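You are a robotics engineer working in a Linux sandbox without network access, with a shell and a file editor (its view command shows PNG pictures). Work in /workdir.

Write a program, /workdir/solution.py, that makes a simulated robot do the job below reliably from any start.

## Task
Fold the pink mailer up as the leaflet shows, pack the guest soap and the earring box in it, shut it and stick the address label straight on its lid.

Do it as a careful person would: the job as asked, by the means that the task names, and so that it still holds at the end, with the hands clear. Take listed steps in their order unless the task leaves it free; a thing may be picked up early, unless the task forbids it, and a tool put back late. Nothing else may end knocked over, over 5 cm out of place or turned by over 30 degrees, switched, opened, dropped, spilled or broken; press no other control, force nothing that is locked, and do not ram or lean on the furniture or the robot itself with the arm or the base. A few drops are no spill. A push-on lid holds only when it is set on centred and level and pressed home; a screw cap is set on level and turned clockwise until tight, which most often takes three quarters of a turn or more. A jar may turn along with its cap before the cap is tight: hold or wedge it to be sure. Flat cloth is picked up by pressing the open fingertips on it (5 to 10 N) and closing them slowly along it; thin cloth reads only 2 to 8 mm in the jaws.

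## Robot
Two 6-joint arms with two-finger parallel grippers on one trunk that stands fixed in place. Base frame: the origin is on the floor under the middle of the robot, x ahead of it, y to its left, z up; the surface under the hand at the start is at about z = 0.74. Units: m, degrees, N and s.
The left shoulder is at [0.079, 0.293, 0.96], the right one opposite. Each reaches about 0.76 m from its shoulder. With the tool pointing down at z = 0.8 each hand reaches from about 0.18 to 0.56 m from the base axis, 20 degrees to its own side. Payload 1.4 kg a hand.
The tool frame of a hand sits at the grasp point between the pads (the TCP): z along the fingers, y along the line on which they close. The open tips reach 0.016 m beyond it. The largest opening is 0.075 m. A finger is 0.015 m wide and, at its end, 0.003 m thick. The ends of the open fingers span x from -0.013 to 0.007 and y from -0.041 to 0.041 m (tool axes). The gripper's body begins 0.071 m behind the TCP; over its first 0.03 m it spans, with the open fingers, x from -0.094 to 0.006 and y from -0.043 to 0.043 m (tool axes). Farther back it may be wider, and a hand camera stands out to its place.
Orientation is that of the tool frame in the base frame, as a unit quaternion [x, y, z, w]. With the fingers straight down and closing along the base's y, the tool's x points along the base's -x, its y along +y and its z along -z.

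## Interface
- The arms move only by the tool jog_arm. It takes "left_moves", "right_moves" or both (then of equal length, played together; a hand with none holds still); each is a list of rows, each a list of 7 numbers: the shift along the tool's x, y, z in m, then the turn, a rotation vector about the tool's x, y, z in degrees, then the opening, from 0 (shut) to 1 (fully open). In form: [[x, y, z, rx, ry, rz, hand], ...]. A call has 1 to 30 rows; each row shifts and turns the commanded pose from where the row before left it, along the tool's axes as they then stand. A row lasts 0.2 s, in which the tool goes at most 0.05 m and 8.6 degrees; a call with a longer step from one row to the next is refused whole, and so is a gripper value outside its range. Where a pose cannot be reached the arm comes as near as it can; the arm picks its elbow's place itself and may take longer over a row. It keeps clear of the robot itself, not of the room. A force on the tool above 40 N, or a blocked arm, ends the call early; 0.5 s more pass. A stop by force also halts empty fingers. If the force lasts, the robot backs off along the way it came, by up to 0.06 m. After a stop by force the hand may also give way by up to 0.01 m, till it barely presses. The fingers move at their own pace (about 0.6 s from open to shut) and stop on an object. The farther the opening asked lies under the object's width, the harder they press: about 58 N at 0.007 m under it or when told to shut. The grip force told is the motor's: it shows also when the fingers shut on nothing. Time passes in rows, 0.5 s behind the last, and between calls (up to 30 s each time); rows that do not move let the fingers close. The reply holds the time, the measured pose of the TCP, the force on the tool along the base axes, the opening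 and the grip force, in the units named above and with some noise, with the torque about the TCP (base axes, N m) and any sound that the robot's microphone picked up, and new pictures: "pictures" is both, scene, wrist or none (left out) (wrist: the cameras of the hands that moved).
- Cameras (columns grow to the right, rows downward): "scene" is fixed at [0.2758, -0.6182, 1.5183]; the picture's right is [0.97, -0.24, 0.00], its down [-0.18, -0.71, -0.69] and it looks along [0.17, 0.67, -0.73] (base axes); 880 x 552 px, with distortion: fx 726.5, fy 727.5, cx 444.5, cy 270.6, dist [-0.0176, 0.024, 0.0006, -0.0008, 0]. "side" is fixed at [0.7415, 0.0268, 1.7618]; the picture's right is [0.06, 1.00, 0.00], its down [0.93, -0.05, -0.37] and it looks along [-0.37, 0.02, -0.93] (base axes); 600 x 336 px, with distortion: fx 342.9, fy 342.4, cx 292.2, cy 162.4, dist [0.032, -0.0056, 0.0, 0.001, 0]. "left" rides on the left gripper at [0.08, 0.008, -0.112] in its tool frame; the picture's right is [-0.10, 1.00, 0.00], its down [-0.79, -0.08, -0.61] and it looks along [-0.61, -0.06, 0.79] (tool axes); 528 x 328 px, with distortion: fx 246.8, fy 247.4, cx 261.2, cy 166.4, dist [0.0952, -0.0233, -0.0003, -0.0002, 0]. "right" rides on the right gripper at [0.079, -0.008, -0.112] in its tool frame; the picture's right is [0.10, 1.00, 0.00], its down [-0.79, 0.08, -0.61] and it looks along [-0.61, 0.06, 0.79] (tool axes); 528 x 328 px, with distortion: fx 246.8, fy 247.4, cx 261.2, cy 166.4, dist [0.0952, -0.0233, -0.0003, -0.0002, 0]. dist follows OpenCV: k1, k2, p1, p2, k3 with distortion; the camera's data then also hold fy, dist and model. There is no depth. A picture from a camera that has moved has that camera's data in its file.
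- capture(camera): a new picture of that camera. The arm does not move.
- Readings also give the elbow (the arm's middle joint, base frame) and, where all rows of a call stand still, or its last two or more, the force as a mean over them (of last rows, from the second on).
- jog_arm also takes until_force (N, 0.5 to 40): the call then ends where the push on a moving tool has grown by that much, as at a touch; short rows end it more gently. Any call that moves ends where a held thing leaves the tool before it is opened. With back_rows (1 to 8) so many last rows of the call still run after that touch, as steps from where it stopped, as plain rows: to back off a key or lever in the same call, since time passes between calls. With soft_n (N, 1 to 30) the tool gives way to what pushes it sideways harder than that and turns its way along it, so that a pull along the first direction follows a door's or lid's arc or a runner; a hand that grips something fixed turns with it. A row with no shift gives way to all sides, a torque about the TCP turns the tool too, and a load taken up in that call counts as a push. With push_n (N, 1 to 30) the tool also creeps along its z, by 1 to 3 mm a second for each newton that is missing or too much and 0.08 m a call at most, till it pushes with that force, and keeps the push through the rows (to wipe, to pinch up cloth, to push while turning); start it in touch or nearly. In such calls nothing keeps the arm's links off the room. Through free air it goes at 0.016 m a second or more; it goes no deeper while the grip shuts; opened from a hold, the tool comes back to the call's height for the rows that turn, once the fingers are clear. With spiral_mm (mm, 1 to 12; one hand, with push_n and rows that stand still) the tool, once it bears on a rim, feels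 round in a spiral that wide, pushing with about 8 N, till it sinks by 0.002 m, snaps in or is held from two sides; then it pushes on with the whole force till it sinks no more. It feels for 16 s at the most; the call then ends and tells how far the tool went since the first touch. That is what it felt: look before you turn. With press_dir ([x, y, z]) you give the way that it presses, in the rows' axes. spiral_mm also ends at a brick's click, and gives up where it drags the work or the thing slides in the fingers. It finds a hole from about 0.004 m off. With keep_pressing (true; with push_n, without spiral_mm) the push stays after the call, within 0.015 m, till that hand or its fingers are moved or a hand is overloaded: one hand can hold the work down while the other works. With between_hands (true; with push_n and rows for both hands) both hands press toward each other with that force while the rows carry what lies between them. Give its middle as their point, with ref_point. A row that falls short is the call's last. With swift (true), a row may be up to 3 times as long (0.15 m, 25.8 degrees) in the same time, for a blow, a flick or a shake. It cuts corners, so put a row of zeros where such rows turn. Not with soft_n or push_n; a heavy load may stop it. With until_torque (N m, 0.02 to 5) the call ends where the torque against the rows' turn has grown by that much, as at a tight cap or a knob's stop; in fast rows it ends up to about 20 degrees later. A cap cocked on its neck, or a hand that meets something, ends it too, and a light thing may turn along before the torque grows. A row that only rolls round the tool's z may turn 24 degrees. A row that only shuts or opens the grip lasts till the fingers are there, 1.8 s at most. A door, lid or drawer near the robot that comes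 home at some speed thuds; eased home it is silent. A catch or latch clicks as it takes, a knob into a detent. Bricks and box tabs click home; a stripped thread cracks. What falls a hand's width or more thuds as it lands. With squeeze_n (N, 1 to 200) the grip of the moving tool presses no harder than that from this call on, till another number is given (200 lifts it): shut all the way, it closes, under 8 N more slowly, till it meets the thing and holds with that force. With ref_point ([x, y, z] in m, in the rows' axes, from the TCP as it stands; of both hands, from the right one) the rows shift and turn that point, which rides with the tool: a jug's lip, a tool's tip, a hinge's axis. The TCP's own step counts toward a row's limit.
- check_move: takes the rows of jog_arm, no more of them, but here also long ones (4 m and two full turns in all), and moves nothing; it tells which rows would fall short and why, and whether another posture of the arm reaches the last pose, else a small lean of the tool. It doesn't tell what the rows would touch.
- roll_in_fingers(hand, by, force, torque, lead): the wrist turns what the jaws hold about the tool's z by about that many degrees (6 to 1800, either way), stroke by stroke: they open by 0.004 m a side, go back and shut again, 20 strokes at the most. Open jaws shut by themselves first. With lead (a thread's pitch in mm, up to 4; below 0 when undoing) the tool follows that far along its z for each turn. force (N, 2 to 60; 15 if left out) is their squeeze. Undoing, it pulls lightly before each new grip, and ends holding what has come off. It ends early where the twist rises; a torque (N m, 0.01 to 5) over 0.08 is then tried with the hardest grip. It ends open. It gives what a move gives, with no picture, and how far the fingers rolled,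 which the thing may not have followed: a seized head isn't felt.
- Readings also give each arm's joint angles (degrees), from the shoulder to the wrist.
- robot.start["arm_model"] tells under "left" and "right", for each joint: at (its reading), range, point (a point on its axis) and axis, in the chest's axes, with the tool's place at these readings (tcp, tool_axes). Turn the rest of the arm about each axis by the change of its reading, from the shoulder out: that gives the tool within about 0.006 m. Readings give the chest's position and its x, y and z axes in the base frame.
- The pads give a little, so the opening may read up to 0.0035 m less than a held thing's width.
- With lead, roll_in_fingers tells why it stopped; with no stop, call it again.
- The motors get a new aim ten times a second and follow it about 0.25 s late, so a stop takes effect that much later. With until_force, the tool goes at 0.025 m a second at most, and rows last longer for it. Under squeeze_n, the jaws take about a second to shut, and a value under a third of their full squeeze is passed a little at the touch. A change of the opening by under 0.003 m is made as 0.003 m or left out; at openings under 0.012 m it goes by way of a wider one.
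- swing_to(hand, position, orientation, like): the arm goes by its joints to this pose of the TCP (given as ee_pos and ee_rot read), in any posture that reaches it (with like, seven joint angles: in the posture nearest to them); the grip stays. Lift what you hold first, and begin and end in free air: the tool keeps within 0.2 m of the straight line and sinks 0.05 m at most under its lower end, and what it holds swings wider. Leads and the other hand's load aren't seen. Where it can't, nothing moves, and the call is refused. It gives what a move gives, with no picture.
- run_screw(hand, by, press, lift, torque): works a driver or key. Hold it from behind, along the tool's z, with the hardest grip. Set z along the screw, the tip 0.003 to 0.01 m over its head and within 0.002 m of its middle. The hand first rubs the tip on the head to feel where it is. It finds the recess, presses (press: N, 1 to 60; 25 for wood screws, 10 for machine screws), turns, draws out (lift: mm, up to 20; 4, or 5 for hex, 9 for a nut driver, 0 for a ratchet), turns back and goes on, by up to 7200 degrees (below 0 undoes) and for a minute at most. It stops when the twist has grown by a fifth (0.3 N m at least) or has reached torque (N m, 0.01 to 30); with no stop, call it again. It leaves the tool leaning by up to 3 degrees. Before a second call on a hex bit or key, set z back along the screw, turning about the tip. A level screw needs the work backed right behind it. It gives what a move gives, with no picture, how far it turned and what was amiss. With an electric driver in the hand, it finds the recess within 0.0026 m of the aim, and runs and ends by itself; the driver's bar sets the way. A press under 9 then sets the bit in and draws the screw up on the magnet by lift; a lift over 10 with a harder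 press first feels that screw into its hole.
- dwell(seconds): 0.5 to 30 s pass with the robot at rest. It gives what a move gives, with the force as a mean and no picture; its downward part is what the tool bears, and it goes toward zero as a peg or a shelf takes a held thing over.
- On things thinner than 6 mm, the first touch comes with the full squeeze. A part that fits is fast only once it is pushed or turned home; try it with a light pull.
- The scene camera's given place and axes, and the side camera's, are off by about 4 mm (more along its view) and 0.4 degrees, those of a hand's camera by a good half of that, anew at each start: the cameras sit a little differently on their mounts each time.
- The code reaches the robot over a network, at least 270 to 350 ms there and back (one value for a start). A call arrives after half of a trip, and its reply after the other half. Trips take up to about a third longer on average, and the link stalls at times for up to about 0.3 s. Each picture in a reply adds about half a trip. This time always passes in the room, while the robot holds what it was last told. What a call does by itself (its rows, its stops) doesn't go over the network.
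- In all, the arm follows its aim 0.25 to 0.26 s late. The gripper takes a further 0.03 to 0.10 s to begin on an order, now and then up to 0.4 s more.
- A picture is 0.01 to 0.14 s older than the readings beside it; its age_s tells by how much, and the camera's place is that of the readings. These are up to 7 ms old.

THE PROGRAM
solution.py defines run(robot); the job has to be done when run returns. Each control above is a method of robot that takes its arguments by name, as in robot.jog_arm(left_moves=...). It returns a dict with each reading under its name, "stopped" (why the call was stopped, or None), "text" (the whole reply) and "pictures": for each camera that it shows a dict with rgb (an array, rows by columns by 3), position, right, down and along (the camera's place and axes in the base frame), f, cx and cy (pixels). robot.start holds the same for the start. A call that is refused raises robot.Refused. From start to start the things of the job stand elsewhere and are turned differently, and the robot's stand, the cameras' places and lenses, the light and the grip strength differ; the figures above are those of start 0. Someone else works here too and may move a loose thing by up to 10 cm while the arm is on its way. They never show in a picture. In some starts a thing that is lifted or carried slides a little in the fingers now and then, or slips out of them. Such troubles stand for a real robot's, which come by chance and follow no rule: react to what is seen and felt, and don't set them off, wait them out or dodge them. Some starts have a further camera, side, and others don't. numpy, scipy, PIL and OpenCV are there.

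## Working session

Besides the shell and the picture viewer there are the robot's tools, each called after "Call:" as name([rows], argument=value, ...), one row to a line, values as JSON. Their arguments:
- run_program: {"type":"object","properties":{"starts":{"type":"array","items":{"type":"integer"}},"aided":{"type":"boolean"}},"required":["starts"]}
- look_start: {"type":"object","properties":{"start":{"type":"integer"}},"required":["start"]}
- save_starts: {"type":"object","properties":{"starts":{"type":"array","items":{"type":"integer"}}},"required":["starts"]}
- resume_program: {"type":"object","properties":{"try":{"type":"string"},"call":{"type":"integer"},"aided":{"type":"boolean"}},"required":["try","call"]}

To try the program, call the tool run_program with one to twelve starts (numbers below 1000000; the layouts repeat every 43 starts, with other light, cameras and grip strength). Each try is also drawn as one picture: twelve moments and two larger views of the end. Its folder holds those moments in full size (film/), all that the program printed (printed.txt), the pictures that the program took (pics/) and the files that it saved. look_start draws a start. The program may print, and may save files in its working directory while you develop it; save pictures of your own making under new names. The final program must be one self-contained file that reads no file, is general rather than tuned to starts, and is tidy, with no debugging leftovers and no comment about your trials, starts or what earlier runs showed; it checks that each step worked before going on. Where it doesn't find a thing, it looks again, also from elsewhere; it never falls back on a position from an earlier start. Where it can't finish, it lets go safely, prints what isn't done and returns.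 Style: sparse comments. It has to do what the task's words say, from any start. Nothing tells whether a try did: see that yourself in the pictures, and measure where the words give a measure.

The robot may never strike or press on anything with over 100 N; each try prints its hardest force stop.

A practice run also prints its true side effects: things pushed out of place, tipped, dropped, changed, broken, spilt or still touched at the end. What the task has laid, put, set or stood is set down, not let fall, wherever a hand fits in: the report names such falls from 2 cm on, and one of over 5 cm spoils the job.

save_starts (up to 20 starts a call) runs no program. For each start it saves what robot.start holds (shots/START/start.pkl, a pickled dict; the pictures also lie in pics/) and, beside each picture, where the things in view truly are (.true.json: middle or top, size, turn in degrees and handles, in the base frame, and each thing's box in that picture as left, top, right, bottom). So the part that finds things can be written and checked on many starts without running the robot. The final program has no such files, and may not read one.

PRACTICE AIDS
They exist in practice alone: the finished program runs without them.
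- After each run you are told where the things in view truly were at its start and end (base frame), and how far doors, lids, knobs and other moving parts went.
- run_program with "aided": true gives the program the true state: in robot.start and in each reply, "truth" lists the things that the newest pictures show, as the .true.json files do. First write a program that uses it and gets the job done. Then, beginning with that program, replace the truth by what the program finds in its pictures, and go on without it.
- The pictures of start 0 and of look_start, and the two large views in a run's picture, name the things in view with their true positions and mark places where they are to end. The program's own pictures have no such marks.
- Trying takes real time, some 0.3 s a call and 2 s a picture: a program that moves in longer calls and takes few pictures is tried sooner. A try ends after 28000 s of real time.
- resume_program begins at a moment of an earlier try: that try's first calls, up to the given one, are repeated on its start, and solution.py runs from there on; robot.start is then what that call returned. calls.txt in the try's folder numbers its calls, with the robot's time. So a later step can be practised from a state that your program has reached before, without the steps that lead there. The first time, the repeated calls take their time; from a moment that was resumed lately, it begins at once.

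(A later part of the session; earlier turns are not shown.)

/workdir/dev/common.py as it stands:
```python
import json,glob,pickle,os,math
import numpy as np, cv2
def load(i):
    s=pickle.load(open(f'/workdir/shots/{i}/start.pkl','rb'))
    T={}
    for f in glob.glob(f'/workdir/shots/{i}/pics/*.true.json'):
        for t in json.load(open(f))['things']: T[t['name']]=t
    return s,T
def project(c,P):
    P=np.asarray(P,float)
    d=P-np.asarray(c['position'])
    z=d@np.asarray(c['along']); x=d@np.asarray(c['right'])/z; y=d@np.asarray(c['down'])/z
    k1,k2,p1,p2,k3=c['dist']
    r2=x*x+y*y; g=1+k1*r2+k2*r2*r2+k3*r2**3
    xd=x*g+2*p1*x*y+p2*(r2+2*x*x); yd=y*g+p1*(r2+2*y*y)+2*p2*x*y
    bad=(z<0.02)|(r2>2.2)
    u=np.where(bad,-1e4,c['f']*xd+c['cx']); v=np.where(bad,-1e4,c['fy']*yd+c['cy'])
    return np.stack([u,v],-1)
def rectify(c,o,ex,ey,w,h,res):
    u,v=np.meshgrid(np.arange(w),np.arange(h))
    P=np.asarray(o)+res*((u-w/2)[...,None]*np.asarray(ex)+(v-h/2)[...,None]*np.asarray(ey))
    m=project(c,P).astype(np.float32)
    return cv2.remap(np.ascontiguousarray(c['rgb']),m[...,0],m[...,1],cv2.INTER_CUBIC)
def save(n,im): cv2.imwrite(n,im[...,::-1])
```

```bash
cd /workdir; cat dev/core.py
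```

```text
import re

import cv2
import numpy as np
from scipy.ndimage import map_coordinates
from scipy.spatial.transform import Rotation

# Lengths are in mm and angles in degrees. The mailer's frame has its origin on the table under
# the middle of the base, X to the right and Y toward the lid.
HANDS = ("left", "right")
OTHER = {"left": "right", "right": "left"}
SIDE = {"left": -1, "right": 1}
TABLE = 740.0
X, Y, Z = np.eye(3)
OPEN = 75.0
CARD = 3.0


class Trouble(Exception):
    pass


class Unreachable(Trouble):
    pass


class Blocked(Trouble):
    pass


def vec(*v):
    return np.array(v, float)


def unit(v):
    return np.asarray(v, float) / np.linalg.norm(v)


def sin(a):
    return np.sin(np.radians(a))


def cos(a):
    return np.cos(np.radians(a))


def wrap(a, period=360.0):
    return (a + period / 2) % period - period / 2


def rot(v):
    return cv2.Rodrigues(np.radians(np.asarray(v, float)))[0]


def rotvec(R):
    return np.degrees(cv2.Rodrigues(R)[0].ravel())


def pose(p=(0, 0, 0), R=None):
    T = np.eye(4)
    T[:3, 3] = p
    if R is not None:
        T[:3, :3] = R
    return T


def inv(T):
    return pose(-T[:3, :3].T @ T[:3, 3], T[:3, :3].T)


def at(T, P):
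    return np.asarray(P, float) @ T[:3, :3].T + T[:3, 3]


def about(point, v):
    R = rot(v)
    return pose(point - R @ point, R)


def nudge(x):
    return pose(x[:3], rot(x[3:]))


def offset(T):
    return np.r_[T[:3, 3], rotvec(T[:3, :3])]


def blend(A, B, s):
    R = A[:3, :3] @ rot(s * rotvec(A[:3, :3].T @ B[:3, :3]))
    return pose(A[:3, 3] + s * (B[:3, 3] - A[:3, 3]), R)


def flat_pose(x, y, yaw):
    return pose((x, y, TABLE), rot((0, 0, yaw)))


def yaw_of(T):
    return np.degrees(np.arctan2(T[1, 0], T[0, 0]))


def carried(T):
    """Turns a small shift and turn in T's frame into the same motion in T's parent frame."""
    R = T[:3, :3]
    A = np.zeros((6, 6))
    A[:3, :3] = A[3:, 3:] = R
    A[:3, 3:] = np.cross(T[:3, 3], R.T).T * np.pi / 180
    return A


# ---------------------------------------------------------------- the blank

def make_panels():
    def mirrored(half):
        return half + [(-x, y) for x, y in half[::-1] if x]

    def strip(a, b, ya, yb):
        return [(a, -ya), (b, -yb), (b, yb), (a, ya)]

    panels = {
        "base": (None, None, None, strip(-93.3, 93.3, 51.5, 51.5)),
        "front": ("base", (0, -51.5), -X, mirrored(
            [(0, -102), (7, -105), (10, -112), (90, -112), (90, -51.5)])),
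        "back": ("base", (0, 51.5), X, mirrored([(90, 51.5), (90, 112.4)])),
        "lid": ("back", (0, 112.4), X, mirrored([(82.1, 112.4), (82.1, 212.1)])),
        "tuck": ("lid", (0, 212.1), X, mirrored([(79, 212.1), (79, 250), (74, 262), (62, 267)])),
    }
    ear = [(90, 54), (135, 54), (139, 58), (139, 94), (114, 109), (90, 110)]
    wing = [(82.1, 113), (100, 118), (120, 133), (135, 158), (135, 188), (82.1, 205)]
    for hand, s in SIDE.items():
        for name, parent, x, shape in (
                ("front ear", "front", 90, [(a, -b) for a, b in ear[::-1]]),
                ("back ear", "back", 90, ear),
                ("wing", "lid", 82.1, wing),
                ("wall", "base", 93.3, strip(93.3, 154.3, 52, 52)),
                ("top", hand + " wall", 154.3, strip(154.3, 161.1, 50, 50)),
                ("inner", hand + " top", 161.1, strip(161.1, 221, 48, 46))):
            panels[f"{hand} {name}"] = (parent, (s * x, 0), -s * Y, [(s * a, b) for a, b in shape[::s]])
    return panels


PANELS = make_panels()


def panel_poses(angles):
    T = {}
    for name, (parent, point, axis, _) in PANELS.items():
        if parent is None:
            T[name] = np.eye(4)
        else:
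            T[name] = T[parent] @ about(vec(*point, CARD / 2), axis * angles.get(name, 0.0))
    return T


def panel_rim(shape, step=4.0, trim=3.0):
    P = np.c_[shape, np.full(len(shape), CARD)]
    rim = []
    for a, b in zip(P, np.roll(P, -1, 0)):
        t = unit(b - a)
        rim += [(a + t * s, t, np.cross(t, Z)) for s in np.arange(trim, np.linalg.norm(b - a) - trim + 1, step)]
    return np.array(rim)


def blank_outline():
    shapes = [np.array(panel[3], np.float32) for panel in PANELS.values()]
    rim, owner = [], []
    for name, panel in PANELS.items():
        for point in panel_rim(panel[3]):
            if all(cv2.pointPolygonTest(s, tuple((point[0] + 5 * point[2])[:2]), False) < 0 for s in shapes):
                rim.append(point)
                owner.append(name)
    return np.array(rim), np.array(owner)


OUTLINE, OWNER = blank_outline()

# Silhouette of an open finger (tool frame): its outer edge, then the far edge of its inner face.
FINGER_EDGES = ([(7, 55.3, -38), (7, 49.3, -24), (7, 43.9, -10), (7, 41.7, 4), (7, 40.5, 10)],
                [(-7.8, 37.5, 12), (-18.2, 37.5, 0), (-27, 37.5, -14), (-37.5, 37.5, -30)])
FINGER_END = (5.4, 38.7, 16)
TIP = vec(-1, 0, 16)


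# ---------------------------------------------------------------- pictures

class View:
    def __init__(self, picture):
        self.rgb = np.ascontiguousarray(picture["rgb"])
        axes = np.stack([picture["right"], picture["down"], picture["along"]], 1)
        self.T = pose(1000 * np.asarray(picture["position"]), Rotation.from_matrix(axes).as_matrix())
        self.focal = vec(picture["f"], picture.get("fy", picture["f"]))
        self.centre = vec(picture["cx"], picture["cy"])
        self.dist = list(picture.get("dist", [0.0] * 5))
        self.log = np.log(cv2.GaussianBlur(self.rgb.astype(np.float32), (0, 0), 0.7) + 12)
        self.light = self.log.mean(2)
        self.pink = self.log[..., 2] - self.log[..., 1]
        self.dark = np.percentile(self.light, 80) - 0.65

    def pixels(self, P):
        """Projects points given in the camera's frame."""
        z = np.maximum(P[..., 2], 1e-3)
        x, y = P[..., 0] / z, P[..., 1] / z
        k1, k2, p1, p2, k3 = self.dist
        r2 = np.minimum(x * x + y * y, 2.2)
        g = 1 + r2 * (k1 + r2 * (k2 + r2 * k3))
        u = np.stack([x * g + 2 * p1 * x * y + p2 * (r2 + 2 * x * x),
                      y * g + 2 * p2 * x * y + p1 * (r2 + 2 * y * y)], -1)
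        return np.clip(u * self.focal + self.centre, -1e4, 1e4)

    def project(self, P):
        return self.pixels(at(inv(self.T), P))

    def sample(self, image, u):
        return map_coordinates(image, [u[..., 1], u[..., 0]], order=1, cval=np.nan)

    def from_above(self, image, grid):
        u = self.project(grid).astype(np.float32)
        return cv2.remap(image, u[..., 0], u[..., 1], cv2.INTER_LINEAR, borderValue=(np.nan,) * 4)

    def edges(self, T, rim, reach, fingers=False):
        """Seeks the edge across each rim point (place, tangent, outward). T leads to the camera's frame."""
        Q = at(T, rim[:, 0])
        u = self.pixels(Q)
        n = (self.pixels(at(T, rim[:, 0] + rim[:, 1])) - u)[:, ::-1] * (1, -1)
        n *= np.sign(((self.pixels(at(T, rim[:, 0] + rim[:, 2])) - u) * n).sum(1))[:, None]
        n /= np.linalg.norm(n, axis=1)[:, None] + 1e-9
        s = np.arange(-reach - 2, reach + 2.01, 0.5)
        line = u[:, None] + n[:, None] * s[:, None]
        light = self.sample(self.light, line)
        if fingers:
            level = np.exp(light)
            drop = (level[:, 8:] - level[:, :-8]) / 250 * (light[:, :-8] < self.dark)
        else:
            pink = self.sample(self.pink, line)
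            drop = (pink[:, :-8] - pink[:, 8:]) * (np.minimum(light[:, :-8], light[:, 8:]) > self.dark)
        drop = np.nan_to_num(drop)
        peak = drop.max(1)
        near = abs(np.arange(drop.shape[1]) - drop.argmax(1)[:, None]) < 7
        w = np.clip(drop - 0.6 * peak[:, None], 0, None) * near
        miss = w @ s[4:-4] / (w.sum(1) + 1e-9)
        slope = np.stack([((self.pixels(at(nudge(e * 0.05), Q)) - u) * n).sum(1) / 0.05 for e in np.eye(6)], 1)
        return miss, slope, (peak > 0.17) & (abs(miss) < reach - 0.6)

    def fit(self, T, rim, reaches, spread, fingers=False):
        """Refines T. Returns it, its information matrix in the camera's frame and the points that agree."""
        prior = np.diag(1 / np.asarray(spread, float) ** 2) if np.ndim(spread) == 1 else spread
        T0 = T
        for reach in reaches:
            miss, slope, found = self.edges(T, rim, reach, fingers)
            gone = offset(T @ inv(T0))
            x = np.zeros(6)
            for _ in range(6):
                w = found / (1 + ((miss - slope @ x) / max(reach / 5, 0.5)) ** 2) / max(reach / 4, 1) ** 2
                info = slope.T @ (slope * w[:, None])
                x = np.linalg.solve(info + prior, slope.T @ (w * miss) - prior @ gone)
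            T = nudge(x) @ T
        return T, info, found & (abs(miss - slope @ x) < 1.2)


def finger_rim():
    rim = []
    for edge, outward in zip(FINGER_EDGES, (Y, -Y)):
        edge = np.array(edge, float)
        for a, b in zip(edge[:-1], edge[1:]):
            rim += [(a + s * (b - a), unit(b - a), outward) for s in (0.2, 0.5, 0.8)]
    rim = np.array(rim + [(FINGER_END, Y, Z)] * 3)
    return np.concatenate([rim, rim * (1, -1, 1)])


FINGERS = finger_rim()


# ---------------------------------------------------------------- arms

class Arm:
    JOINTS = [0, 1, 3, 4, 5, 6]
    STIFFNESS = vec(270, 400, 300, 17, 14, 9)

    def __init__(self, model, chest):
        pick = lambda key: np.array(model[key], float)[self.JOINTS]
        self.home, self.limits = pick("at"), pick("range")
        self.points = at(chest, 1000 * pick("point"))
        self.axes = np.array([chest[:3, :3] @ unit(a) for a in pick("axis")])
        axes = Rotation.from_matrix(np.array(model["tool_axes"]).T).as_matrix()
        self.tool = chest @ pose(1000 * np.array(model["tcp"]), axes)
        self.error = np.zeros(6)
        self.mount = np.eye(4)

    def chain(self, q):
        T, points, axes = np.eye(4), [], []
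        for p, a, turn in zip(self.points, self.axes, q - self.home):
            points.append(at(T, p))
            axes.append(T[:3, :3] @ a)
            T = T @ about(p, a * turn)
        return T @ self.tool, np.array(points), np.array(axes)

    def forward(self, q):
        return self.chain(q)[0]

    def guess(self, T):
        wrist = at(T, (-43, 0, -167))[:2] - self.points[0, :2]
        heading = np.degrees(np.arctan2(wrist[1], wrist[0]))
        roll = wrap(np.degrees(np.arctan2(-T[1, 0], -T[0, 0])) - heading)
        sense = np.sign(self.axes[0, 2])
        return vec(sense * heading, 35, 80, 50, 90, -sense * np.clip(roll, -110, 110))

    def solve(self, T, near=None):
        for q in ([] if near is None else [near]) + [self.guess(T)]:
            for _ in range(30):
                C, points, axes = self.chain(q)
                e = np.r_[T[:3, 3] - C[:3, 3], 3 * rotvec(T[:3, :3] @ C[:3, :3].T)]
                if e @ e < 0.003:
                    return q
                J = np.c_[np.radians(np.cross(axes, C[:3, 3] - points)), 3 * axes].T
                dq = np.linalg.solve(J.T @ J + 0.002 * np.eye(6), J.T @ e)
                q = np.clip(q + dq * min(1, 25 / abs(dq).max()), self.limits[:, 0] - 6, self.limits[:, 1] + 6)
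        raise Unreachable("a pose is out of reach")

    def joints_for(self, T, near=None, margin=0.5):
        """The joint readings at which the tool truly is at T."""
        q = self.solve(T, near) - self.error
        if (q < self.limits[:, 0] + margin).any() or (q > self.limits[:, 1] - margin).any():
            raise Unreachable("a pose lies beyond a joint's range")
        return q

    def room(self, q):
        """How far the wrist, the gripper and its camera stay from the robot's own base."""
        T, points, _ = self.chain(q)
        parts = np.r_[points[3:], at(T, [(88, 0, -124), (-72, 24, -93), (-72, -24, -93)])]
        beyond = np.maximum(parts[:, [0, 2]] - (180, 863), 0)
        return (np.linalg.norm(beyond, axis=1) - (38, 36, 33, 20, 24, 24)).min()

    def hull(self, q):
        """Balls (centres, radii) that cover the hand and the forearm."""
        T, points, _ = self.chain(q)
        hand = np.array([(-1, 0, 12, 6), (-12, 0, -20, 18), (-18, 0, -55, 28), (-55, 0, -60, 24), (88, 0, -124, 20),
                         (40, 0, -124, 10), (-43, 0, -120, 33), *((x, y, -93, 24) for x in (-16, -72) for y in (-24, 24))])
        links = [a + s * (b - a) for a, b in zip(points[2:], points[3:]) for s in (0.25, 0.5, 0.75, 1)]
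        return np.r_[at(T, hand[:, :3]), links], np.r_[hand[:, 3], [37] * len(links)]

    def strain(self, q, force, tip, moment):
        """How far the soft joints' aim has to lead for the tool's tip to exert that force and moment."""
        T, points, axes = self.chain(q + self.error)
        return np.degrees((np.cross(axes, at(T, tip) - points) @ force / 1000 + axes @ moment) / self.STIFFNESS)

    def truly(self, q, reading):
        return self.forward(q + self.error) @ inv(self.forward(q)) @ reading


class Calibration:
    """Finds each arm's joint errors and camera seat from its pictures of the blank and of its own fingers."""

    def __init__(self, arms):
        self.arms = arms
        self.seat = {h: (np.diag([1 / 2.3 ** 2] * 3 + [1 / 0.3 ** 2] * 3), np.zeros(6)) for h in HANDS}
        self.sights, self.places, self.priors = [], [], []

    def new_place(self, M, spread):
        self.places.append(M)
        self.priors.append((M, 1 / np.asarray(spread, float) ** 2))

    def add_fingers(self, hand, view, reading):
        T0 = inv(view.T) @ reading
        T, info, good = view.fit(T0, FINGERS, (9, 5, 3), [2.3] * 3 + [0.3] * 3, fingers=True)
        if good.sum() > 20:
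            H, b = self.seat[hand]
            self.seat[hand] = (H + info / 8, b + info / 8 @ offset(T0 @ inv(T)))

    def add(self, hand, q, given, T, info):
        floor = carried(pose((0, 0, 130)))
        floor = floor @ np.diag([0.6 ** 2] * 3 + [0.2 ** 2] * 3) @ floor.T
        weight = np.linalg.inv(np.linalg.inv(info / 6 + 1e-6 * np.eye(6)) + floor)
        self.sights.append((hand, q, given, T, weight, len(self.places) - 1))

    def solve(self):
        size = 25 + 3 * len(self.places)
        for turn_no in range(4):
            H, b = np.zeros((size, size)), np.zeros(size)
            for k, hand in enumerate(HANDS):
                arm, (seat, pull) = self.arms[hand], self.seat[hand]
                joints, mount = slice(12 * k, 12 * k + 6), slice(12 * k + 6, 12 * k + 12)
                H[joints, joints] = np.diag(1 / vec(1, 2, 2.5, 3, 3, 3) ** 2)
                b[joints] = -H[joints, joints] @ arm.error
                H[mount, mount] = seat
                b[mount] = pull - seat @ offset(arm.mount)
            H[24, 24] = 1 / 1.5 ** 2
            b[24] = (TABLE - self.places[0][2, 3]) * H[24, 24]
            for i, (M, (M0, weight)) in enumerate(zip(self.places, self.priors)):
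                place = slice(25 + 3 * i, 28 + 3 * i)
                H[place, place] = np.diag(weight)
                b[place] = weight * offset(inv(M) @ M0)[[0, 1, 5]]
            self.misfit = []
            for hand, q, given, T, weight, i in self.sights:
                arm, k = self.arms[hand], HANDS.index(hand)
                C = arm.truly(q, given) @ arm.mount
                _, points, axes = arm.chain(q + arm.error)
                local = carried(inv(C))
                J = np.zeros((6, size))
                J[:, 12 * k:12 * k + 6] = local @ np.c_[np.radians(np.cross(points, axes)), axes].T
                J[:, 12 * k + 6:12 * k + 12] = np.eye(6)
                J[:, [25 + 3 * i, 26 + 3 * i, 27 + 3 * i, 24]] = -carried(inv(C) @ self.places[i])[:, [0, 1, 5, 2]]
                e = offset(inv(C) @ self.places[i] @ inv(T))
                self.misfit.append(e @ weight @ e)
                if turn_no > 1:
                    weight = weight / (1 + self.misfit[-1] / 25)
                H += J.T @ weight @ J
                b += J.T @ weight @ e
            x = np.linalg.solve(H, b)
            for k, hand in enumerate(HANDS):
                self.arms[hand].error = self.arms[hand].error + x[12 * k:12 * k + 6]
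                self.arms[hand].mount = self.arms[hand].mount @ nudge(x[12 * k + 6:12 * k + 12])
            for i, (dx, dy, turn) in enumerate(x[25:].reshape(-1, 3)):
                self.places[i] = self.places[i] @ nudge(vec(dx, dy, x[24], 0, 0, turn))
        self.covariance = np.linalg.inv(H)
        return self.places[-1]


def table_grid(centre, half, cell, height):
    x = np.arange(-half, half + cell / 2, cell)
    gx, gy = np.meshgrid(centre[0] + x, centre[1] + x)
    return np.stack([gx, gy, np.full_like(gx, TABLE + height)], -1)


def card_evidence(view, grid):
    """Per cell of the grid: +1 on pink card, -1 on anything else that is lit, 0 where hidden or unseen."""
    red = view.log[..., 0] - view.log[..., 1]
    card = (view.pink > -0.07) & (red > 0.13)
    image = np.where(view.light > view.dark, np.where(card, 1, -1), 0).astype(np.float32)
    return np.nan_to_num(view.from_above(image, grid))


def match_blank(evidence, grid, yaws):
    cell = grid[0, 1, 0] - grid[0, 0, 0]
    half = int(300 / cell)
    padded = np.pad(evidence, half).astype(np.float32)
    best = (-np.inf,)
    for yaw in yaws:
        mask = np.zeros((2 * half + 1,) * 2, np.uint8)
        R = rot((0, 0, yaw))[:2, :2]
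        for panel in PANELS.values():
            corners = np.array(panel[3]) @ R.T / cell + half
            cv2.fillPoly(mask, [np.round(16 * corners).astype(np.int32)], 1, shift=4)
        ring = cv2.dilate(mask, np.ones((int(40 / cell) | 1,) * 2, np.uint8))
        score = cv2.matchTemplate(padded, 2.0 * mask.astype(np.float32) - ring, cv2.TM_CCORR) / ring.sum()
        j, i = np.unravel_index(score.argmax(), score.shape)
        if score[j, i] > best[0]:
            best = (score[j, i], flat_pose(*grid[j, i, :2], yaw))
    return best


# ---------------------------------------------------------------- moving

def facing(point, body):
    """Tool axes with the fingers along point and the gripper's body, opposite its camera, toward body."""
    z = unit(point)
    x = unit(z * (z @ body) - body)
    return np.c_[x, np.cross(z, x), z]


def leaning(*tilts):
    """The fingers' direction: down, tilted by each (direction, angle)."""
    return unit(sum((np.asarray(d) * sin(a) / cos(a) for d, a in tilts), -Z))


def finger_tip(R, side, gap, x=-1.0):
    """The end of the inner face of the finger that lies toward side."""
    return vec(x, np.sign(R[:, 1] @ side) * gap / 2, 16)


def placed(M, p, R, tip=TIP):
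    return M @ pose(np.asarray(p, float) - R @ tip, R)


class Rig:
    def __init__(self, robot):
        self.robot = robot
        self.reply = robot.start
        axes = Rotation.from_matrix(np.array(self.reply["chest axes"]).T).as_matrix()
        chest = pose(1000 * np.array(self.reply["chest position"]), axes)
        self.arms = {h: Arm(self.reply["arm_model"][h], chest) for h in HANDS}
        self.aim = {h: self.reading(h) for h in HANDS}
        self.gap = {h: OPEN for h in HANDS}
        self.adrift = set()

    def reading(self, hand):
        return pose(1000 * np.array(self.reply[hand + "_ee_pos"]),
                    Rotation.from_quat(self.reply[hand + "_ee_rot"]).as_matrix())

    def joints(self, hand):
        return np.array(self.reply[hand + "_joint angles"], float)[Arm.JOINTS]

    def width(self, hand):
        return 1000 * self.reply[hand + "_width"]

    def tool(self, hand):
        return self.arms[hand].truly(self.joints(hand), self.reading(hand))

    def command(self, hand, T, force=(0, 0, 0), tip=TIP, moment=(0, 0, 0)):
        arm = self.arms[hand]
        q = arm.joints_for(T, self.joints(hand))
        lead = arm.strain(q, force, tip, moment)
        while abs(lead).max() > 0.5 and arm.room(q + lead) < 3:
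            lead *= 0.85
        return arm.forward(q + lead)

    def reaches(self, hand, *poses, room=5):
        arm = self.arms[hand]
        try:
            for T in poses:
                q = arm.joints_for(T, margin=3)
                arm.solve(pose(8 * unit(T[:3, 3] - arm.points[1])) @ T, q)
                if arm.room(q) < room:
                    return False
        except Unreachable:
            return False
        return True

    def apart(self, left, right):
        """The clearance between the arms with their tools at these poses."""
        (a, ra), (b, rb) = (self.arms[h].hull(self.arms[h].joints_for(T)) for h, T in zip(HANDS, (left, right)))
        return (np.linalg.norm(a[:, None] - b, axis=2) - ra[:, None] - rb).min()

    def eased(self, hand, T, most=40):
        """T, with the fingers leaning away from or toward the shoulder as far as is needed to reach it."""
        tip = at(T, TIP)
        outward = unit((tip - self.arms[hand].points[0]) * (1, 1, 0))
        for lean in sorted(range(-most, most + 1, 4), key=lambda a: abs(a - 1)):
            leant = about(tip, np.cross(outward, Z) * lean) @ T
            if self.reaches(hand, leant):
                return leant
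        raise Unreachable("a place is out of reach")

    def play(self, paths, gaps=None, rest=0, pictures="none", **options):
        """Runs rows of commanded poses. Returns False if a held thing left the fingers on the way."""
        gaps = gaps or {}
        paths = {h: list(paths.get(h) or [self.aim[h]]) for h in HANDS if h in paths or h in gaps}
        count = max(len(p) for p in [*paths.values(), *map(np.atleast_1d, gaps.values())]) + rest
        pad = lambda items: list(items) + [items[-1]] * (count - len(items))
        paths = {h: pad(p) for h, p in paths.items()}
        gaps = {h: pad(np.atleast_1d(gaps.get(h, self.gap[h]))) for h in paths}
        done, kept = 0, True
        while done < count:
            part, rows = {}, {}
            for h, path in paths.items():
                part[h] = [self.aim[h]]
                for T in path[done:done + 30]:
                    d = offset(inv(part[h][-1]) @ T)
                    share = min(1, 49 / (np.linalg.norm(d[:3]) + 1e-9), 8.5 / (np.linalg.norm(d[3:]) + 1e-9))
                    part[h].append(part[h][-1] @ nudge(share * d))
                steps = [offset(inv(a) @ b) / (1000, 1000, 1000, 1, 1, 1) for a, b in zip(part[h], part[h][1:])]
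                rows[h + "_moves"] = [[*map(float, s), float(np.clip(g / OPEN, 0, 1))]
                                      for s, g in zip(steps, gaps[h][done:])]
            row = min(count - done, 30)
            self.reply = self.robot.jog_arm(**rows, pictures=pictures if done + row == count else "none", **options)
            why = self.reply["stopped"] or "".join(str(v) for k, v in self.reply.items() if "out of reach" in k)
            named = re.search(r"row (\d+)", why)
            row = min(row, int(named.group(1))) if named else row
            done += row
            for h in paths:
                self.gap[h] = gaps[h][done - 1]
                self.aim[h] = self.reading(h) if why else part[h][row]
            if why:
                self.adrift |= set(HANDS)
                kept = False
                if "left the tool" not in why:
                    raise Blocked(why)
        return kept

    def settle(self):
        """After a stop the commanded pose is known only roughly; a swing in free air sets it anew."""
        for hand in sorted(self.adrift):
            T = self.aim[hand]
            try:
                self.reply = self.robot.swing_to(
                    hand=hand, position=list(T[:3, 3] / 1000), like=list(self.reply[hand + "_joint angles"]),
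                    orientation=list(Rotation.from_matrix(T[:3, :3]).as_quat()))
            except self.robot.Refused:
                continue
            self.adrift.discard(hand)

    def line(self, hand, commands, step=35.0, turn=8.0, start=None):
        path, last = [], self.aim[hand] if start is None else start
        for T in commands:
            d = offset(inv(last) @ T)
            n = max(1, int(np.ceil(max(np.linalg.norm(d[:3]) / step, np.linalg.norm(d[3:]) / turn) - 1e-6)))
            path += [blend(last, T, (i + 1) / n) for i in range(n)]
            last = T
        return path

    def route(self, hand, poses, step=35.0, turn=8.0, start=None):
        return self.line(hand, [self.command(hand, T) for T in poses], step, turn, start)

    def move(self, hand, poses, gap=None, step=35.0, **options):
        return self.play({hand: self.route(hand, poses, step)}, None if gap is None else {hand: gap}, **options)

    def swing(self, hand, T, start=None):
        """Rows to T on which the tool goes straight and the wrist rolls the way that its range allows."""
        arm = self.arms[hand]
        start = self.aim[hand] if start is None else start
        a, b = arm.solve(start, self.joints(hand)), arm.joints_for(T)
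        end = arm.forward(b)
        for n in range(1, 80):
            d = offset(inv(start) @ end)
            if n < max(np.linalg.norm(d[:3]) / 45, np.linalg.norm(d[3:]) / 8.3):
                continue
            path = [start] + [arm.forward(a + (b - a) * (i + 1) / n) for i in range(n)]
            for i, P in enumerate(path[1:]):
                P[2, 3] = max(P[2, 3], start[2, 3] + (end[2, 3] - start[2, 3]) * (i + 1) / n - 3)
            steps = np.array([offset(inv(p) @ q) for p, q in zip(path, path[1:])])
            if np.linalg.norm(steps[:, :3], axis=1).max() < 48 and np.linalg.norm(steps[:, 3:], axis=1).max() < 8.5:
                return path[1:]
        raise Unreachable("no way to a pose")

    def rise(self, hand, height, step=30.0):
        lack = height - at(self.tool(hand), TIP)[2]
        return self.route(hand, [self.eased(hand, pose(Z * lack) @ self.tool(hand))], step) if lack > 8 else []

    def cross(self, hand, T, height, step=30.0, start=None):
        """Rows across at a clear height and down to T."""
        above = self.eased(hand, pose(Z * max(0, height - at(T, TIP)[2])) @ T)
        path = self.swing(hand, above, start)
        return path if np.allclose(above, T) else path + self.route(hand, [T], step, start=path[-1])

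    def view(self, camera):
        picture = self.reply.get("pictures", {}).get(camera)
        return View(picture if picture is not None else self.robot.capture(camera=camera)["pictures"][camera])

    def camera(self, hand, view):
        return self.arms[hand].truly(self.joints(hand), view.T) @ self.arms[hand].mount
```

```bash
cd /workdir; cat /tmp/tab.py; python /tmp/tab.py '049_*' | cut -c1-170 | head -90; cat dev/harness.py
```

```text
import sys,pickle,glob; sys.path.insert(0,'/workdir/dev')
from harness import *
for d in sorted(sum((glob.glob(f'/workdir/runs/{a}') for a in sys.argv[1:]),[])):
    try: L=pickle.load(open(d+'/log.pkl','rb'))
    except Exception: continue
    first=True
    for e in L:
        M,A,O=truth_of(e)
        for h,s in SIDE.items():
            w,t,i=[A.get(h+' '+k) for k in('wall','top','inner')]
            if None in (w,t,i) or w+t+i<215: continue
            if first: print('==',d.split('/')[-1]); first=False
            T=panel_poses({h+' wall':w,h+' top':t,h+' inner':i})[h+' inner']; p=at(T,(s*(161.1+59.5),0,1.5))
            F=np.array(e[h+'_contact_force']); 
            tip=''
            print(e['n'],e['tag'][:14],h[0],f"W{w:.1f} T{t:.1f} I{i:.1f} end X{s*p[0]:.1f} z{p[2]:.1f} BE{A.get(h+' back ear',0):.0f} FE{A.get(h+' front ear',0):.0f} B{A.get('back',0):.0f} F{A.get('front',0):.0f} w{1000*e[h+'_width']:.1f} g{e[h+'_grasp_force']:.0f} Fz{F[2]:.0f}",e.get('heard','') or '')
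== 049_start4
82 roll_side:403 l W88.5 T73.0 I73.8 end X54.6 z15.7 BE93 FE90 B86 F0 w37.3 g0 Fz4 
83 roll_side:404 l W89.0 T69.5 I95.0 end X71.1 z7.9 BE90 FE89 B0 F0 w22.1 g1 Fz3 
84 roll_side:406 l W89.1 T68.5 I98.4 end X73.6 z7.4 BE90 FE89 B0 F0 w22.3 g1 Fz8 
85 roll_side:407 l W89.9 T69.1 I111.0 end X87.1 z5.4 BE90 FE90 B0 F0 w8.6 g44 Fz8 
86 let_go:438 l W90.0 T68.9 I111.2 end X87.1 z5.4 BE90 FE90 B86 F0 w8.6 g44 Fz9 
87 push_front:416 l W90.0 T68.8 I111.3 end X87.1 z5.5 BE90 FE90 B85 F81 w8.6 g43 Fz7 
88 push_front:418 l W90.0 T68.7 I111.4 end X87.1 z5.5 BE90 FE90 B81 F91 w8.4 g42 Fz15 
89 push_front:419 l W90.0 T68.5 I111.5 end X87.0 z5.5 BE90 FE90 B81 F91 w8.5 g43 Fz8 
90 walls:48 l W90.0 T68.5 I111.5 end X87.0 z5.5 BE90 FE90 B81 F91 w8.5 g43 Fz8 
91 take_back_ear: l W90.0 T68.4 I111.6 end X87.0 z5.5 BE90 FE90 B81 F0 w8.5 g43 Fz8 
92 walls:50 l W90.1 T68.4 I111.6 end X87.0 z5.5 BE90 FE90 B81 F0 w8.5 g43 Fz10 
93 press:44 l W90.1 T68.4 I111.7 end X87.1 z5.5 BE90 FE90 B0 F0 w8.5 g43 Fz10 
94 press:44 l W90.1 T68.4 I111.6 end X87.0 z5.5 BE90 FE90 B0 F0 w8.5 g43 Fz11 
95 lock_side:430 l W90.1 T68.4 I111.7 end X87.1 z5.5 BE90 FE90 B0 F0 w8.5 g43 Fz16 
96 lock_side:430 l W90.1 T68.4 I111.6 end X87.0 z5.5 BE90 FE90 B0 F0 w8.5 g43 Fz27 
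97 lock_side:430 l W90.1 T68.5 I111.5 end X87.0 z5.5 BE90 FE90 B0 F0 w8.5 g44 Fz29 
98 lock_side:433 l W90.1 T69.0 I111.1 end X87.0 z5.4 BE90 FE90 B0 F0 w8.6 g44 Fz30 
99 lock:26 l W90.1 T69.0 I111.1 end X87.0 z5.4 BE90 FE90 B0 F0 w8.6 g44 Fz30 
100 let_go:438 l W90.1 T69.1 I110.9 end X86.9 z5.4 BE90 FE90 B87 F0 w8.6 g44 Fz30 
101 walls:53 l W90.1 T69.2 I110.9 end X87.0 z5.4 BE90 FE90 B86 F0 w8.6 g44 Fz30 
102 roll_side:396 l W90.1 T69.2 I110.9 end X87.0 z5.4 BE90 FE90 B85 F91 w8.6 g44 Fz30 
103 roll_side:400 l W90.0 T69.3 I110.8 end X87.0 z5.4 BE90 FE90 B0 F0 w8.6 g43 Fz31 
104 roll_side:403 l W90.0 T69.3 I110.7 end X86.9 z5.4 BE90 FE90 B84 F0 w8.6 g44 Fz30 
104 roll_side:403 r W89.9 T68.7 I77.9 end X54.2 z15.4 BE92 FE95 B84 F0 w37.0 g1 Fz2 
105 roll_side:404 l W90.0 T69.4 I110.7 end X87.0 z5.4 BE90 FE90 B0 F0 w8.6 g43 Fz29 
105 roll_side:404 r W88.8 T70.1 I94.8 end X71.5 z7.8 BE89 FE90 B0 F0 w21.5 g1 Fz1 
106 roll_side:406 l W90.0 T69.4 I110.7 end X87.0 z5.4 BE90 FE90 B82 F0 w8.6 g44 Fz30 
106 roll_side:406 r W89.0 T72.2 I94.9 end X73.6 z6.9 BE89 FE90 B82 F0 w21.5 g1 Fz8 
107 roll_side:407 l W90.0 T69.4 I110.7 end X87.0 z5.4 BE90 FE90 B0 F0 w8.5 g44 Fz31 
107 roll_side:407 r W90.0 T69.3 I110.8 end X87.0 z5.4 BE90 FE90 B0 F0 w8.5 g46 Fz11 
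108 lock_side:430 l W90.0 T69.4 I110.7 end X87.0 z5.4 BE90 FE90 B0 F0 w8.5 g44 Fz29 
108 lock_side:430 r W90.0 T70.0 I110.1 end X87.0 z5.3 BE90 FE90 B0 F0 w9.1 g10 Fz23 
109 lock_side:430 l W90.0 T69.5 I110.6 end X87.0 z5.4 BE90 FE90 B0 F0 w8.5 g43 Fz30 
109 lock_side:430 r W89.9 T70.4 I109.6 end X86.9 z5.3 BE90 FE90 B0 F0 w9.1 g10 Fz27 
110 lock_side:430 l W90.0 T69.5 I110.6 end X87.0 z5.4 BE90 FE90 B0 F0 w8.5 g44 Fz29 
110 lock_side:430 r W89.9 T70.9 I109.2 end X87.0 z5.2 BE90 FE90 B0 F0 w9.2 g7 Fz31 
111 lock_side:433 l W90.1 T69.8 I110.3 end X87.0 z5.3 BE90 FE90 B0 F0 w8.5 g43 Fz28 
111 lock_side:433 r W90.4 T70.7 I109.4 end X87.0 z5.2 BE90 FE90 B0 F0 w8.4 g60 Fz30 
112 lock:26 l W90.1 T69.9 I110.2 end X87.0 z5.3 BE90 FE90 B0 F0 w8.5 g43 Fz28 
112 lock:26 r W90.4 T70.8 I109.4 end X87.1 z5.2 BE90 FE90 B0 F0 w8.4 g60 Fz30 
113 let_go:438 r W90.4 T71.2 I109.0 end X87.0 z5.1 BE90 FE90 B0 F0 w8.4 g60 Fz31 
114 walls:54 r W90.4 T71.3 I108.9 end X87.0 z5.1 BE90 FE90 B81 F91 w8.4 g60 Fz29 
115 walls:57 r W90.0 T71.1 I109.1 end X87.1 z5.2 BE90 FE90 B82 F91 w8.4 g60 Fz6 
116 let_go:438 r W89.1 T59.5 I101.8 end X68.5 z10.0 BE89 FE90 B78 F81 w24.0 g2 Fz-3 
"dev only: logging proxy, offline stand-in, clearance model"
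import sys,os,time,pickle,glob,traceback; sys.path.insert(0,'/workdir/dev')
from core import *
import common
np.set_printoptions(suppress=True,precision=1,linewidth=220)
AB={'front wall':'front','back wall':'back','lid':'lid','tuck flap':'tuck'}
for h in HANDS:
    for a,b in (('front ear','front ear'),('back ear','back ear'),('lid wing','wing'),('outer wall','wall'),('wall top','top'),('inner wall','inner')): AB[f'{h} {a}']=f'{h} {b}'
short=lambda n:(''.join(w[0] for w in n.split()).upper()+('g' if 'wing' in n else '')) if ' ' in n else n[0].upper()
def startno():
    m=re.search(r'start(\d+)',os.getcwd()); return int(m.group(1)) if m else 20
def truth_of(r):
    A={};M=None;O={}
    for t in r.get('truth') or []:
        n=t['name']
        if n=='pink mailer': M=t
        elif n.startswith('pink mailer ') and 'now' in t: A[AB.get(n[12:],n[12:])]=t['now']
        else: O[n]=t
    return M,A,O
def capsules(arm,q,gap):
    T,P,ax=arm.chain(q); C=[]; g=gap/2
    t=lambda *p:at(T,p)
    for s in (1,-1):
        C+=[('tip',t(-1,s*(g+2),12),t(-8,s*(g+4),-12),4),('finger',t(-8,s*(g+5),-15),t(-15,s*(g+10),-62),13),('finger',t(-18,s*(g+4),-15),t(-62,s*(g+8),-66),10)]
        C+=[('body',t(-16,s*24,-93),t(-72,s*24,-93),24)]
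    C+=[('cam',t(80,0,-112),t(88,0,-124),20),('stalk',t(0,0,-125),t(80,0,-122),8),('motor',t(-43,0,-115),P[5],33),('j5',P[5],P[4],36),('j4',P[4],P[3],38),('fore',P[3],P[2],36),('upper',P[2],P[1],40)]
    return C
def segd(a,b,c,d):
    s=np.linspace(0,1,12)[:,None]; P=a+(b-a)*s; e=d-c; u=np.clip((P-c)@e/(e@e+1e-9),0,1); return np.linalg.norm(P-c-u[:,None]*e,axis=1).min()
def clearance(arms,q,gap):
    L,R=[capsules(arms[h],q[h],gap[h]) for h in HANDS]
    A,B=[np.array([[c[1],c[2]] for c in C]) for C in (L,R)]; ra,rb=[np.array([c[3] for c in C]) for C in (L,R)]
    P=A[:,None,:1]+(A[:,None,1:]-A[:,None,:1])*np.linspace(0,1,12)[:,None]; c=B[None,:,:1]; e=B[None,:,1:]-c
    u=np.clip(((P-c)*e).sum(-1,keepdims=True)/((e*e).sum(-1,keepdims=True)+1e-9),0,1); D=np.linalg.norm(P-c-u*e,axis=-1).min(-1)-ra[:,None]-rb
    i,k=np.unravel_index(D.argmin(),D.shape); best=(round(D[i,k]),L[i][0],R[k][0])
    for h in HANDS: best=min(best,(round(arms[h].room(q[h]))+25,h,'BASE'))
    return best
class Proxy:
    def __init__(s,robot,n0=0):
        s.rb=robot; s.start=robot.start; s.Refused=robot.Refused; s.n=n0; s.log=[]; s.f=open('log.txt','w'); s.job=None; s.t0=time.time(); s.M=None; s.A={}; s.O=truth_of(robot.start)[2]; s.seen={}; s.last=robot.start; s.states={}
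        s.log.append(dict(robot.start,n=n0,tag='start',M=None))
    def say(s,*a): print(*a,file=s.f,flush=True)
    def __getattr__(s,name):
        def call(**k):
            s.snap()
            r=getattr(s.rb,name)(**k); s.n+=1; s.note(name,r,k); return r
        return call
    def snap(s):
        j=s.job
        if j is not None:
            try: s.states[s.n]=pickle.dumps({k:v for k,v in j.__dict__.items() if k not in('robot','reply')})
            except Exception as e: pass
    def note(s,name,r,k):
        st=[f for f in traceback.extract_stack() if not f.filename.endswith('harness.py') and f.name not in('play','move','<module>','run','<lambda>','view','_run_code','_run_module_code','run_path','_run_module_as_main')]
        tag=f'{st[-1].name}:{st[-1].lineno}' if st else ''
        if 'left_ee_pos' in r: s.last=r
        M,A,O=truth_of(r); s.A.update(A); j=s.job; out=[f"{s.n} {s.last['clock']:.0f}s {tag}"]; Mj=getattr(j,'M',None)
        if j is not None and Mj is not None and name!='capture':
            keep=j.reply; j.reply=s.last
            for h in HANDS:
                if h+'_moves' in k or name!='jog_arm':
                    out.append(f"{h[0]}{at(inv(Mj)@j.tool(h),TIP)} F{np.round(Mj[:3,:3].T@np.array(s.last[h+'_contact_force'])).astype(int)} w{j.width(h):.1f}")
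            j.reply=keep
        if M is not None and Mj is not None:
            d=inv(Mj)@flat_pose(1000*M['centre'][0],1000*M['centre'][1],M['yaw']); out.append(f"M({d[0,3]:.0f},{d[1,3]:.0f},{yaw_of(d):.0f}"+(f",t{M['tilt']})" if M['tilt'] else ')'))
        s.O.update(O)
        for n,t in O.items():
            if n in('guest soap','earring box','address label','label feeder') and Mj is not None:
                d=inv(Mj)@getattr(j,'bias',np.eye(4))@pose(1000*np.array(t['centre']),rot(Z*t['yaw'])); w=f"{n.split()[-1]}({d[0,3]:.0f},{d[1,3]:.0f},{d[2,3]:.0f},{yaw_of(d):.0f},t{t['tilt']})"
                key=(tuple(np.round(t['centre'],3)),round(t['yaw']),t['tilt'])
                if s.seen.setdefault(n,key)!=key: out.append(w); s.seen[n]=key
        out.append(' '.join(f"{short(n)}={v:.0f}" for n,v in sorted(A.items())))
        if r.get('stopped'): out.append('STOP '+r['stopped'][11:75])
        for key,v in r.items():
            if 'reach' in key or 'heard' in key or 'sound' in key or 'hits' in key or 'microphone' in key: out.append(f'!! {key[:22]}: {str(v)[:150]}')
        s.say(*out); s.log.append(dict({**s.last,'pictures':{}},**r,n=s.n,tag=tag,M=Mj,wall=time.time()-s.t0,kw=k,A=dict(s.A)))
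    def close(s):
        s.snap(); s.say('wall',round(time.time()-s.t0)); pickle.dump(s.log,open('log.pkl','wb')); pickle.dump(s.states,open('states.pkl','wb'))
def runjob(robot,cls,script,resume=None):
    p=Proxy(robot,resume[1] if resume else 0)
    if resume:
        j=cls.__new__(cls); j.__dict__.update(pickle.loads(pickle.load(open(f'/workdir/runs/{resume[0]}/states.pkl','rb'))[resume[1]])); j.robot=p; j.reply=robot.start
        if 'left_ee_pos' not in j.reply: j.reply=p.last=[e for e in pickle.load(open(f'/workdir/runs/{resume[0]}/log.pkl','rb')) if e['n']==resume[1]][0]
    else: j=cls(p)
    p.job=j
    if isinstance(robot,Fake): cls.sight=lambda *a,**k:None
    try: script(j)
    except Exception:
        p.say(traceback.format_exc()[-900:])
        if isinstance(robot,Fake): traceback.print_exc()
    p.close()
class Fake:
    "arms follow the rows exactly; reports reach and arm-arm clearance"
    class Refused(Exception): pass
    worst=(999,); warn=32
    def __init__(s,start,resume=None):
        st,T=common.load(start%43); s.start=dict(st); s.pics=st['pictures']; rig=Rig(s); s.arms=rig.arms; s.T=dict(rig.aim); s.n=0
        if resume:
            s.start=dict([e for e in pickle.load(open(f'/workdir/runs/{resume[0]}/log.pkl','rb')) if e['n']==resume[1]][0]); s.n=resume[1]
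            S=pickle.loads(pickle.load(open(f'/workdir/runs/{resume[0]}/states.pkl','rb'))[resume[1]]); s.T=dict(S['aim']); s.arms=S['arms']
        s.r={k:v for k,v in s.start.items() if k.startswith(HANDS) and 'reach' not in k}; s.r.update(clock=0,pictures={},stopped=None); s.trace=[]
    def jog_arm(s,**k):
        r=dict(s.r); s.n+=1; n=max(len(k.get(h+'_moves',[])) for h in HANDS); q={h:np.array(r[h+'_joint angles'])[Arm.JOINTS] for h in HANDS}; worst=(999,); assert 0<n<=30
        for i in range(n):
            for h in HANDS:
                if h+'_moves' not in k: continue
                row=np.array(k[h+'_moves'][i]); assert np.linalg.norm(row[:3])<=0.05 and (np.linalg.norm(row[3:6])<=8.6),row
                s.T[h]=s.T[h]@nudge(row[:6]*[1000,1000,1000,1,1,1]); r[h+'_width']=row[6]*0.075
                try: q[h]=s.arms[h].joints_for(s.T[h],q[h],-0.3) if not s.arms[h].error.any() else s.arms[h].solve(s.T[h],q[h])
                except Unreachable: print('SHORT',s.n,i,h,q[h])
            gap={h:r[h+'_width']*1000 for h in HANDS}; worst=min(worst,clearance(s.arms,q,gap)+(i,)); s.trace.append((s.n,dict(q),gap))
        s.worst=min(s.worst,worst)
        if worst[0]<s.warn: print('call',s.n,'clearance',worst)
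        for h in HANDS: r[h+'_joint angles']=np.insert(q[h],2,0); r[h+'_ee_pos']=s.T[h][:3,3]/1000; r[h+'_ee_rot']=Rotation.from_matrix(s.T[h][:3,:3]).as_quat()
        r['clock']+=0.2*n+0.9; s.r=r; return r
    def capture(s,camera): return {'pictures':{camera:s.pics.get(camera,s.pics['scene'])}}
    def dwell(s,seconds): return s.r
    def swing_to(s,**k): return s.r
def true_M(j):
    M,_,_=truth_of(j.reply)
    return None if M is None else flat_pose(1000*M['centre'][0],1000*M['centre'][1],M['yaw'])
class Aided:
    "locate() from the truth, shifted as the calibration saw it"
    def lock(j):
        T=true_M(j); j.bias=np.eye(4) if T is None else j.M@inv(T)
    def locate(j,*a,**k):
        if true_M(j) is not None: j.M=j.bias@true_M(j)
        j.angles={**{n:0 for n in PANELS},**j.robot.A}
    def lifted(j,name):
        A=j.robot.A; return sum(A.get(n,0) for n in ([name] if 'inner' not in name else [name[:-5]+x for x in('inner','top','wall')]))>12
```

```bash
cd /workdir; python /tmp/tab.py '027_*' | cut -c1-130 | head -40;  python /tmp/tab.py '046_*' | cut -c1-130 | head -70
```

```text
== 027_start18
106 roll_side:343 l W88.7 T90.4 I62.3 end X59.4 z10.4 BE92 FE90 B0 F83 w35.2 g0 Fz2 
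107 roll_side:344 l W90.0 T68.7 I111.4 end X87.1 z5.5 BE90 FE90 B89 F0 w8.4 g53 Fz1 
108 seat:13 l W90.0 T68.7 I111.3 end X87.0 z5.5 BE90 FE90 B89 F0 w8.8 g23 Fz1 
109 seat:13 l W90.0 T68.7 I111.3 end X87.0 z5.5 BE90 FE90 B89 F0 w9.0 g12 Fz1 
110 seat:16 l W90.0 T68.9 I111.1 end X87.0 z5.4 BE90 FE90 B89 F0 w9.0 g12 Fz8 
111 seat:16 l W89.7 T78.2 I102.1 end X87.0 z4.4 BE90 FE89 B89 F0 w9.2 g13 Fz13 
112 seat:16 l W89.7 T80.2 I100.2 end X87.0 z4.2 BE90 FE90 B89 F0 w9.3 g10 Fz13 click
113 seat:18 l W89.7 T80.4 I100.1 end X87.1 z4.2 BE89 FE89 B90 F0 w8.6 g53 Fz-0 
114 seat:20 l W89.6 T78.4 I102.0 end X87.1 z4.4 BE89 FE89 B90 F0 w9.5 g53 Fz0 
115 seat:20 l W89.6 T74.7 I104.4 end X85.8 z4.9 BE89 FE89 B0 F88 w13.9 g52 Fz6 
116 seat:20 l W90.0 T78.7 I101.7 end X87.0 z4.3 BE90 FE90 B90 F0 w8.5 g53 Fz2 
117 seat:20 l W90.4 T80.8 I99.6 end X87.0 z4.0 BE90 FE90 B90 F0 w9.2 g53 Fz8 
118 script:25 l W89.7 T80.3 I100.0 end X86.9 z4.2 BE90 FE90 B90 F0 w16.4 g0 Fz-3 
119 script:26 l W89.6 T79.7 I99.5 end X85.8 z4.3 BE90 FE90 B90 F0 w34.4 g0 Fz-2 
== 046_start4
82 roll_side:403 l W89.1 T72.0 I76.3 end X55.8 z14.6 BE93 FE91 B0 F0 w35.7 g1 Fz3 
83 roll_side:404 l W89.6 T67.8 I100.5 end X75.0 z6.9 BE91 FE90 B0 F0 w18.8 g1 Fz0 
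84 lock_side:414 l W89.1 T70.5 I98.9 end X76.0 z6.6 BE90 FE89 B0 F0 w18.9 g2 Fz29 
85 lock_side:417 l W89.9 T69.6 I110.4 end X86.9 z5.4 BE90 FE90 B0 F0 w9.0 g24 Fz17 
86 lock_side:417 l W89.9 T70.9 I109.1 end X86.9 z5.2 BE90 FE90 B0 F0 w9.2 g8 Fz27 
87 lock_side:417 l W89.9 T71.6 I108.5 end X87.0 z5.2 BE90 FE90 B0 F0 w8.4 g60 Fz34 
88 lock_side:417 l W89.7 T77.4 I102.8 end X86.9 z4.5 BE90 FE90 B0 F0 w9.3 g7 Fz21 
89 clear:190 l W89.7 T74.3 I104.8 end X85.8 z4.9 BE90 FE90 B0 F82 w75.0 g0 Fz0 thud
90 settle:573 l W89.7 T74.3 I104.8 end X85.8 z4.9 BE90 FE90 B0 F82 w75.0 g0 Fz-1 
91 settle:573 l W89.7 T74.3 I104.8 end X85.8 z4.9 BE90 FE90 B0 F82 w75.0 g0 Fz-0 
```

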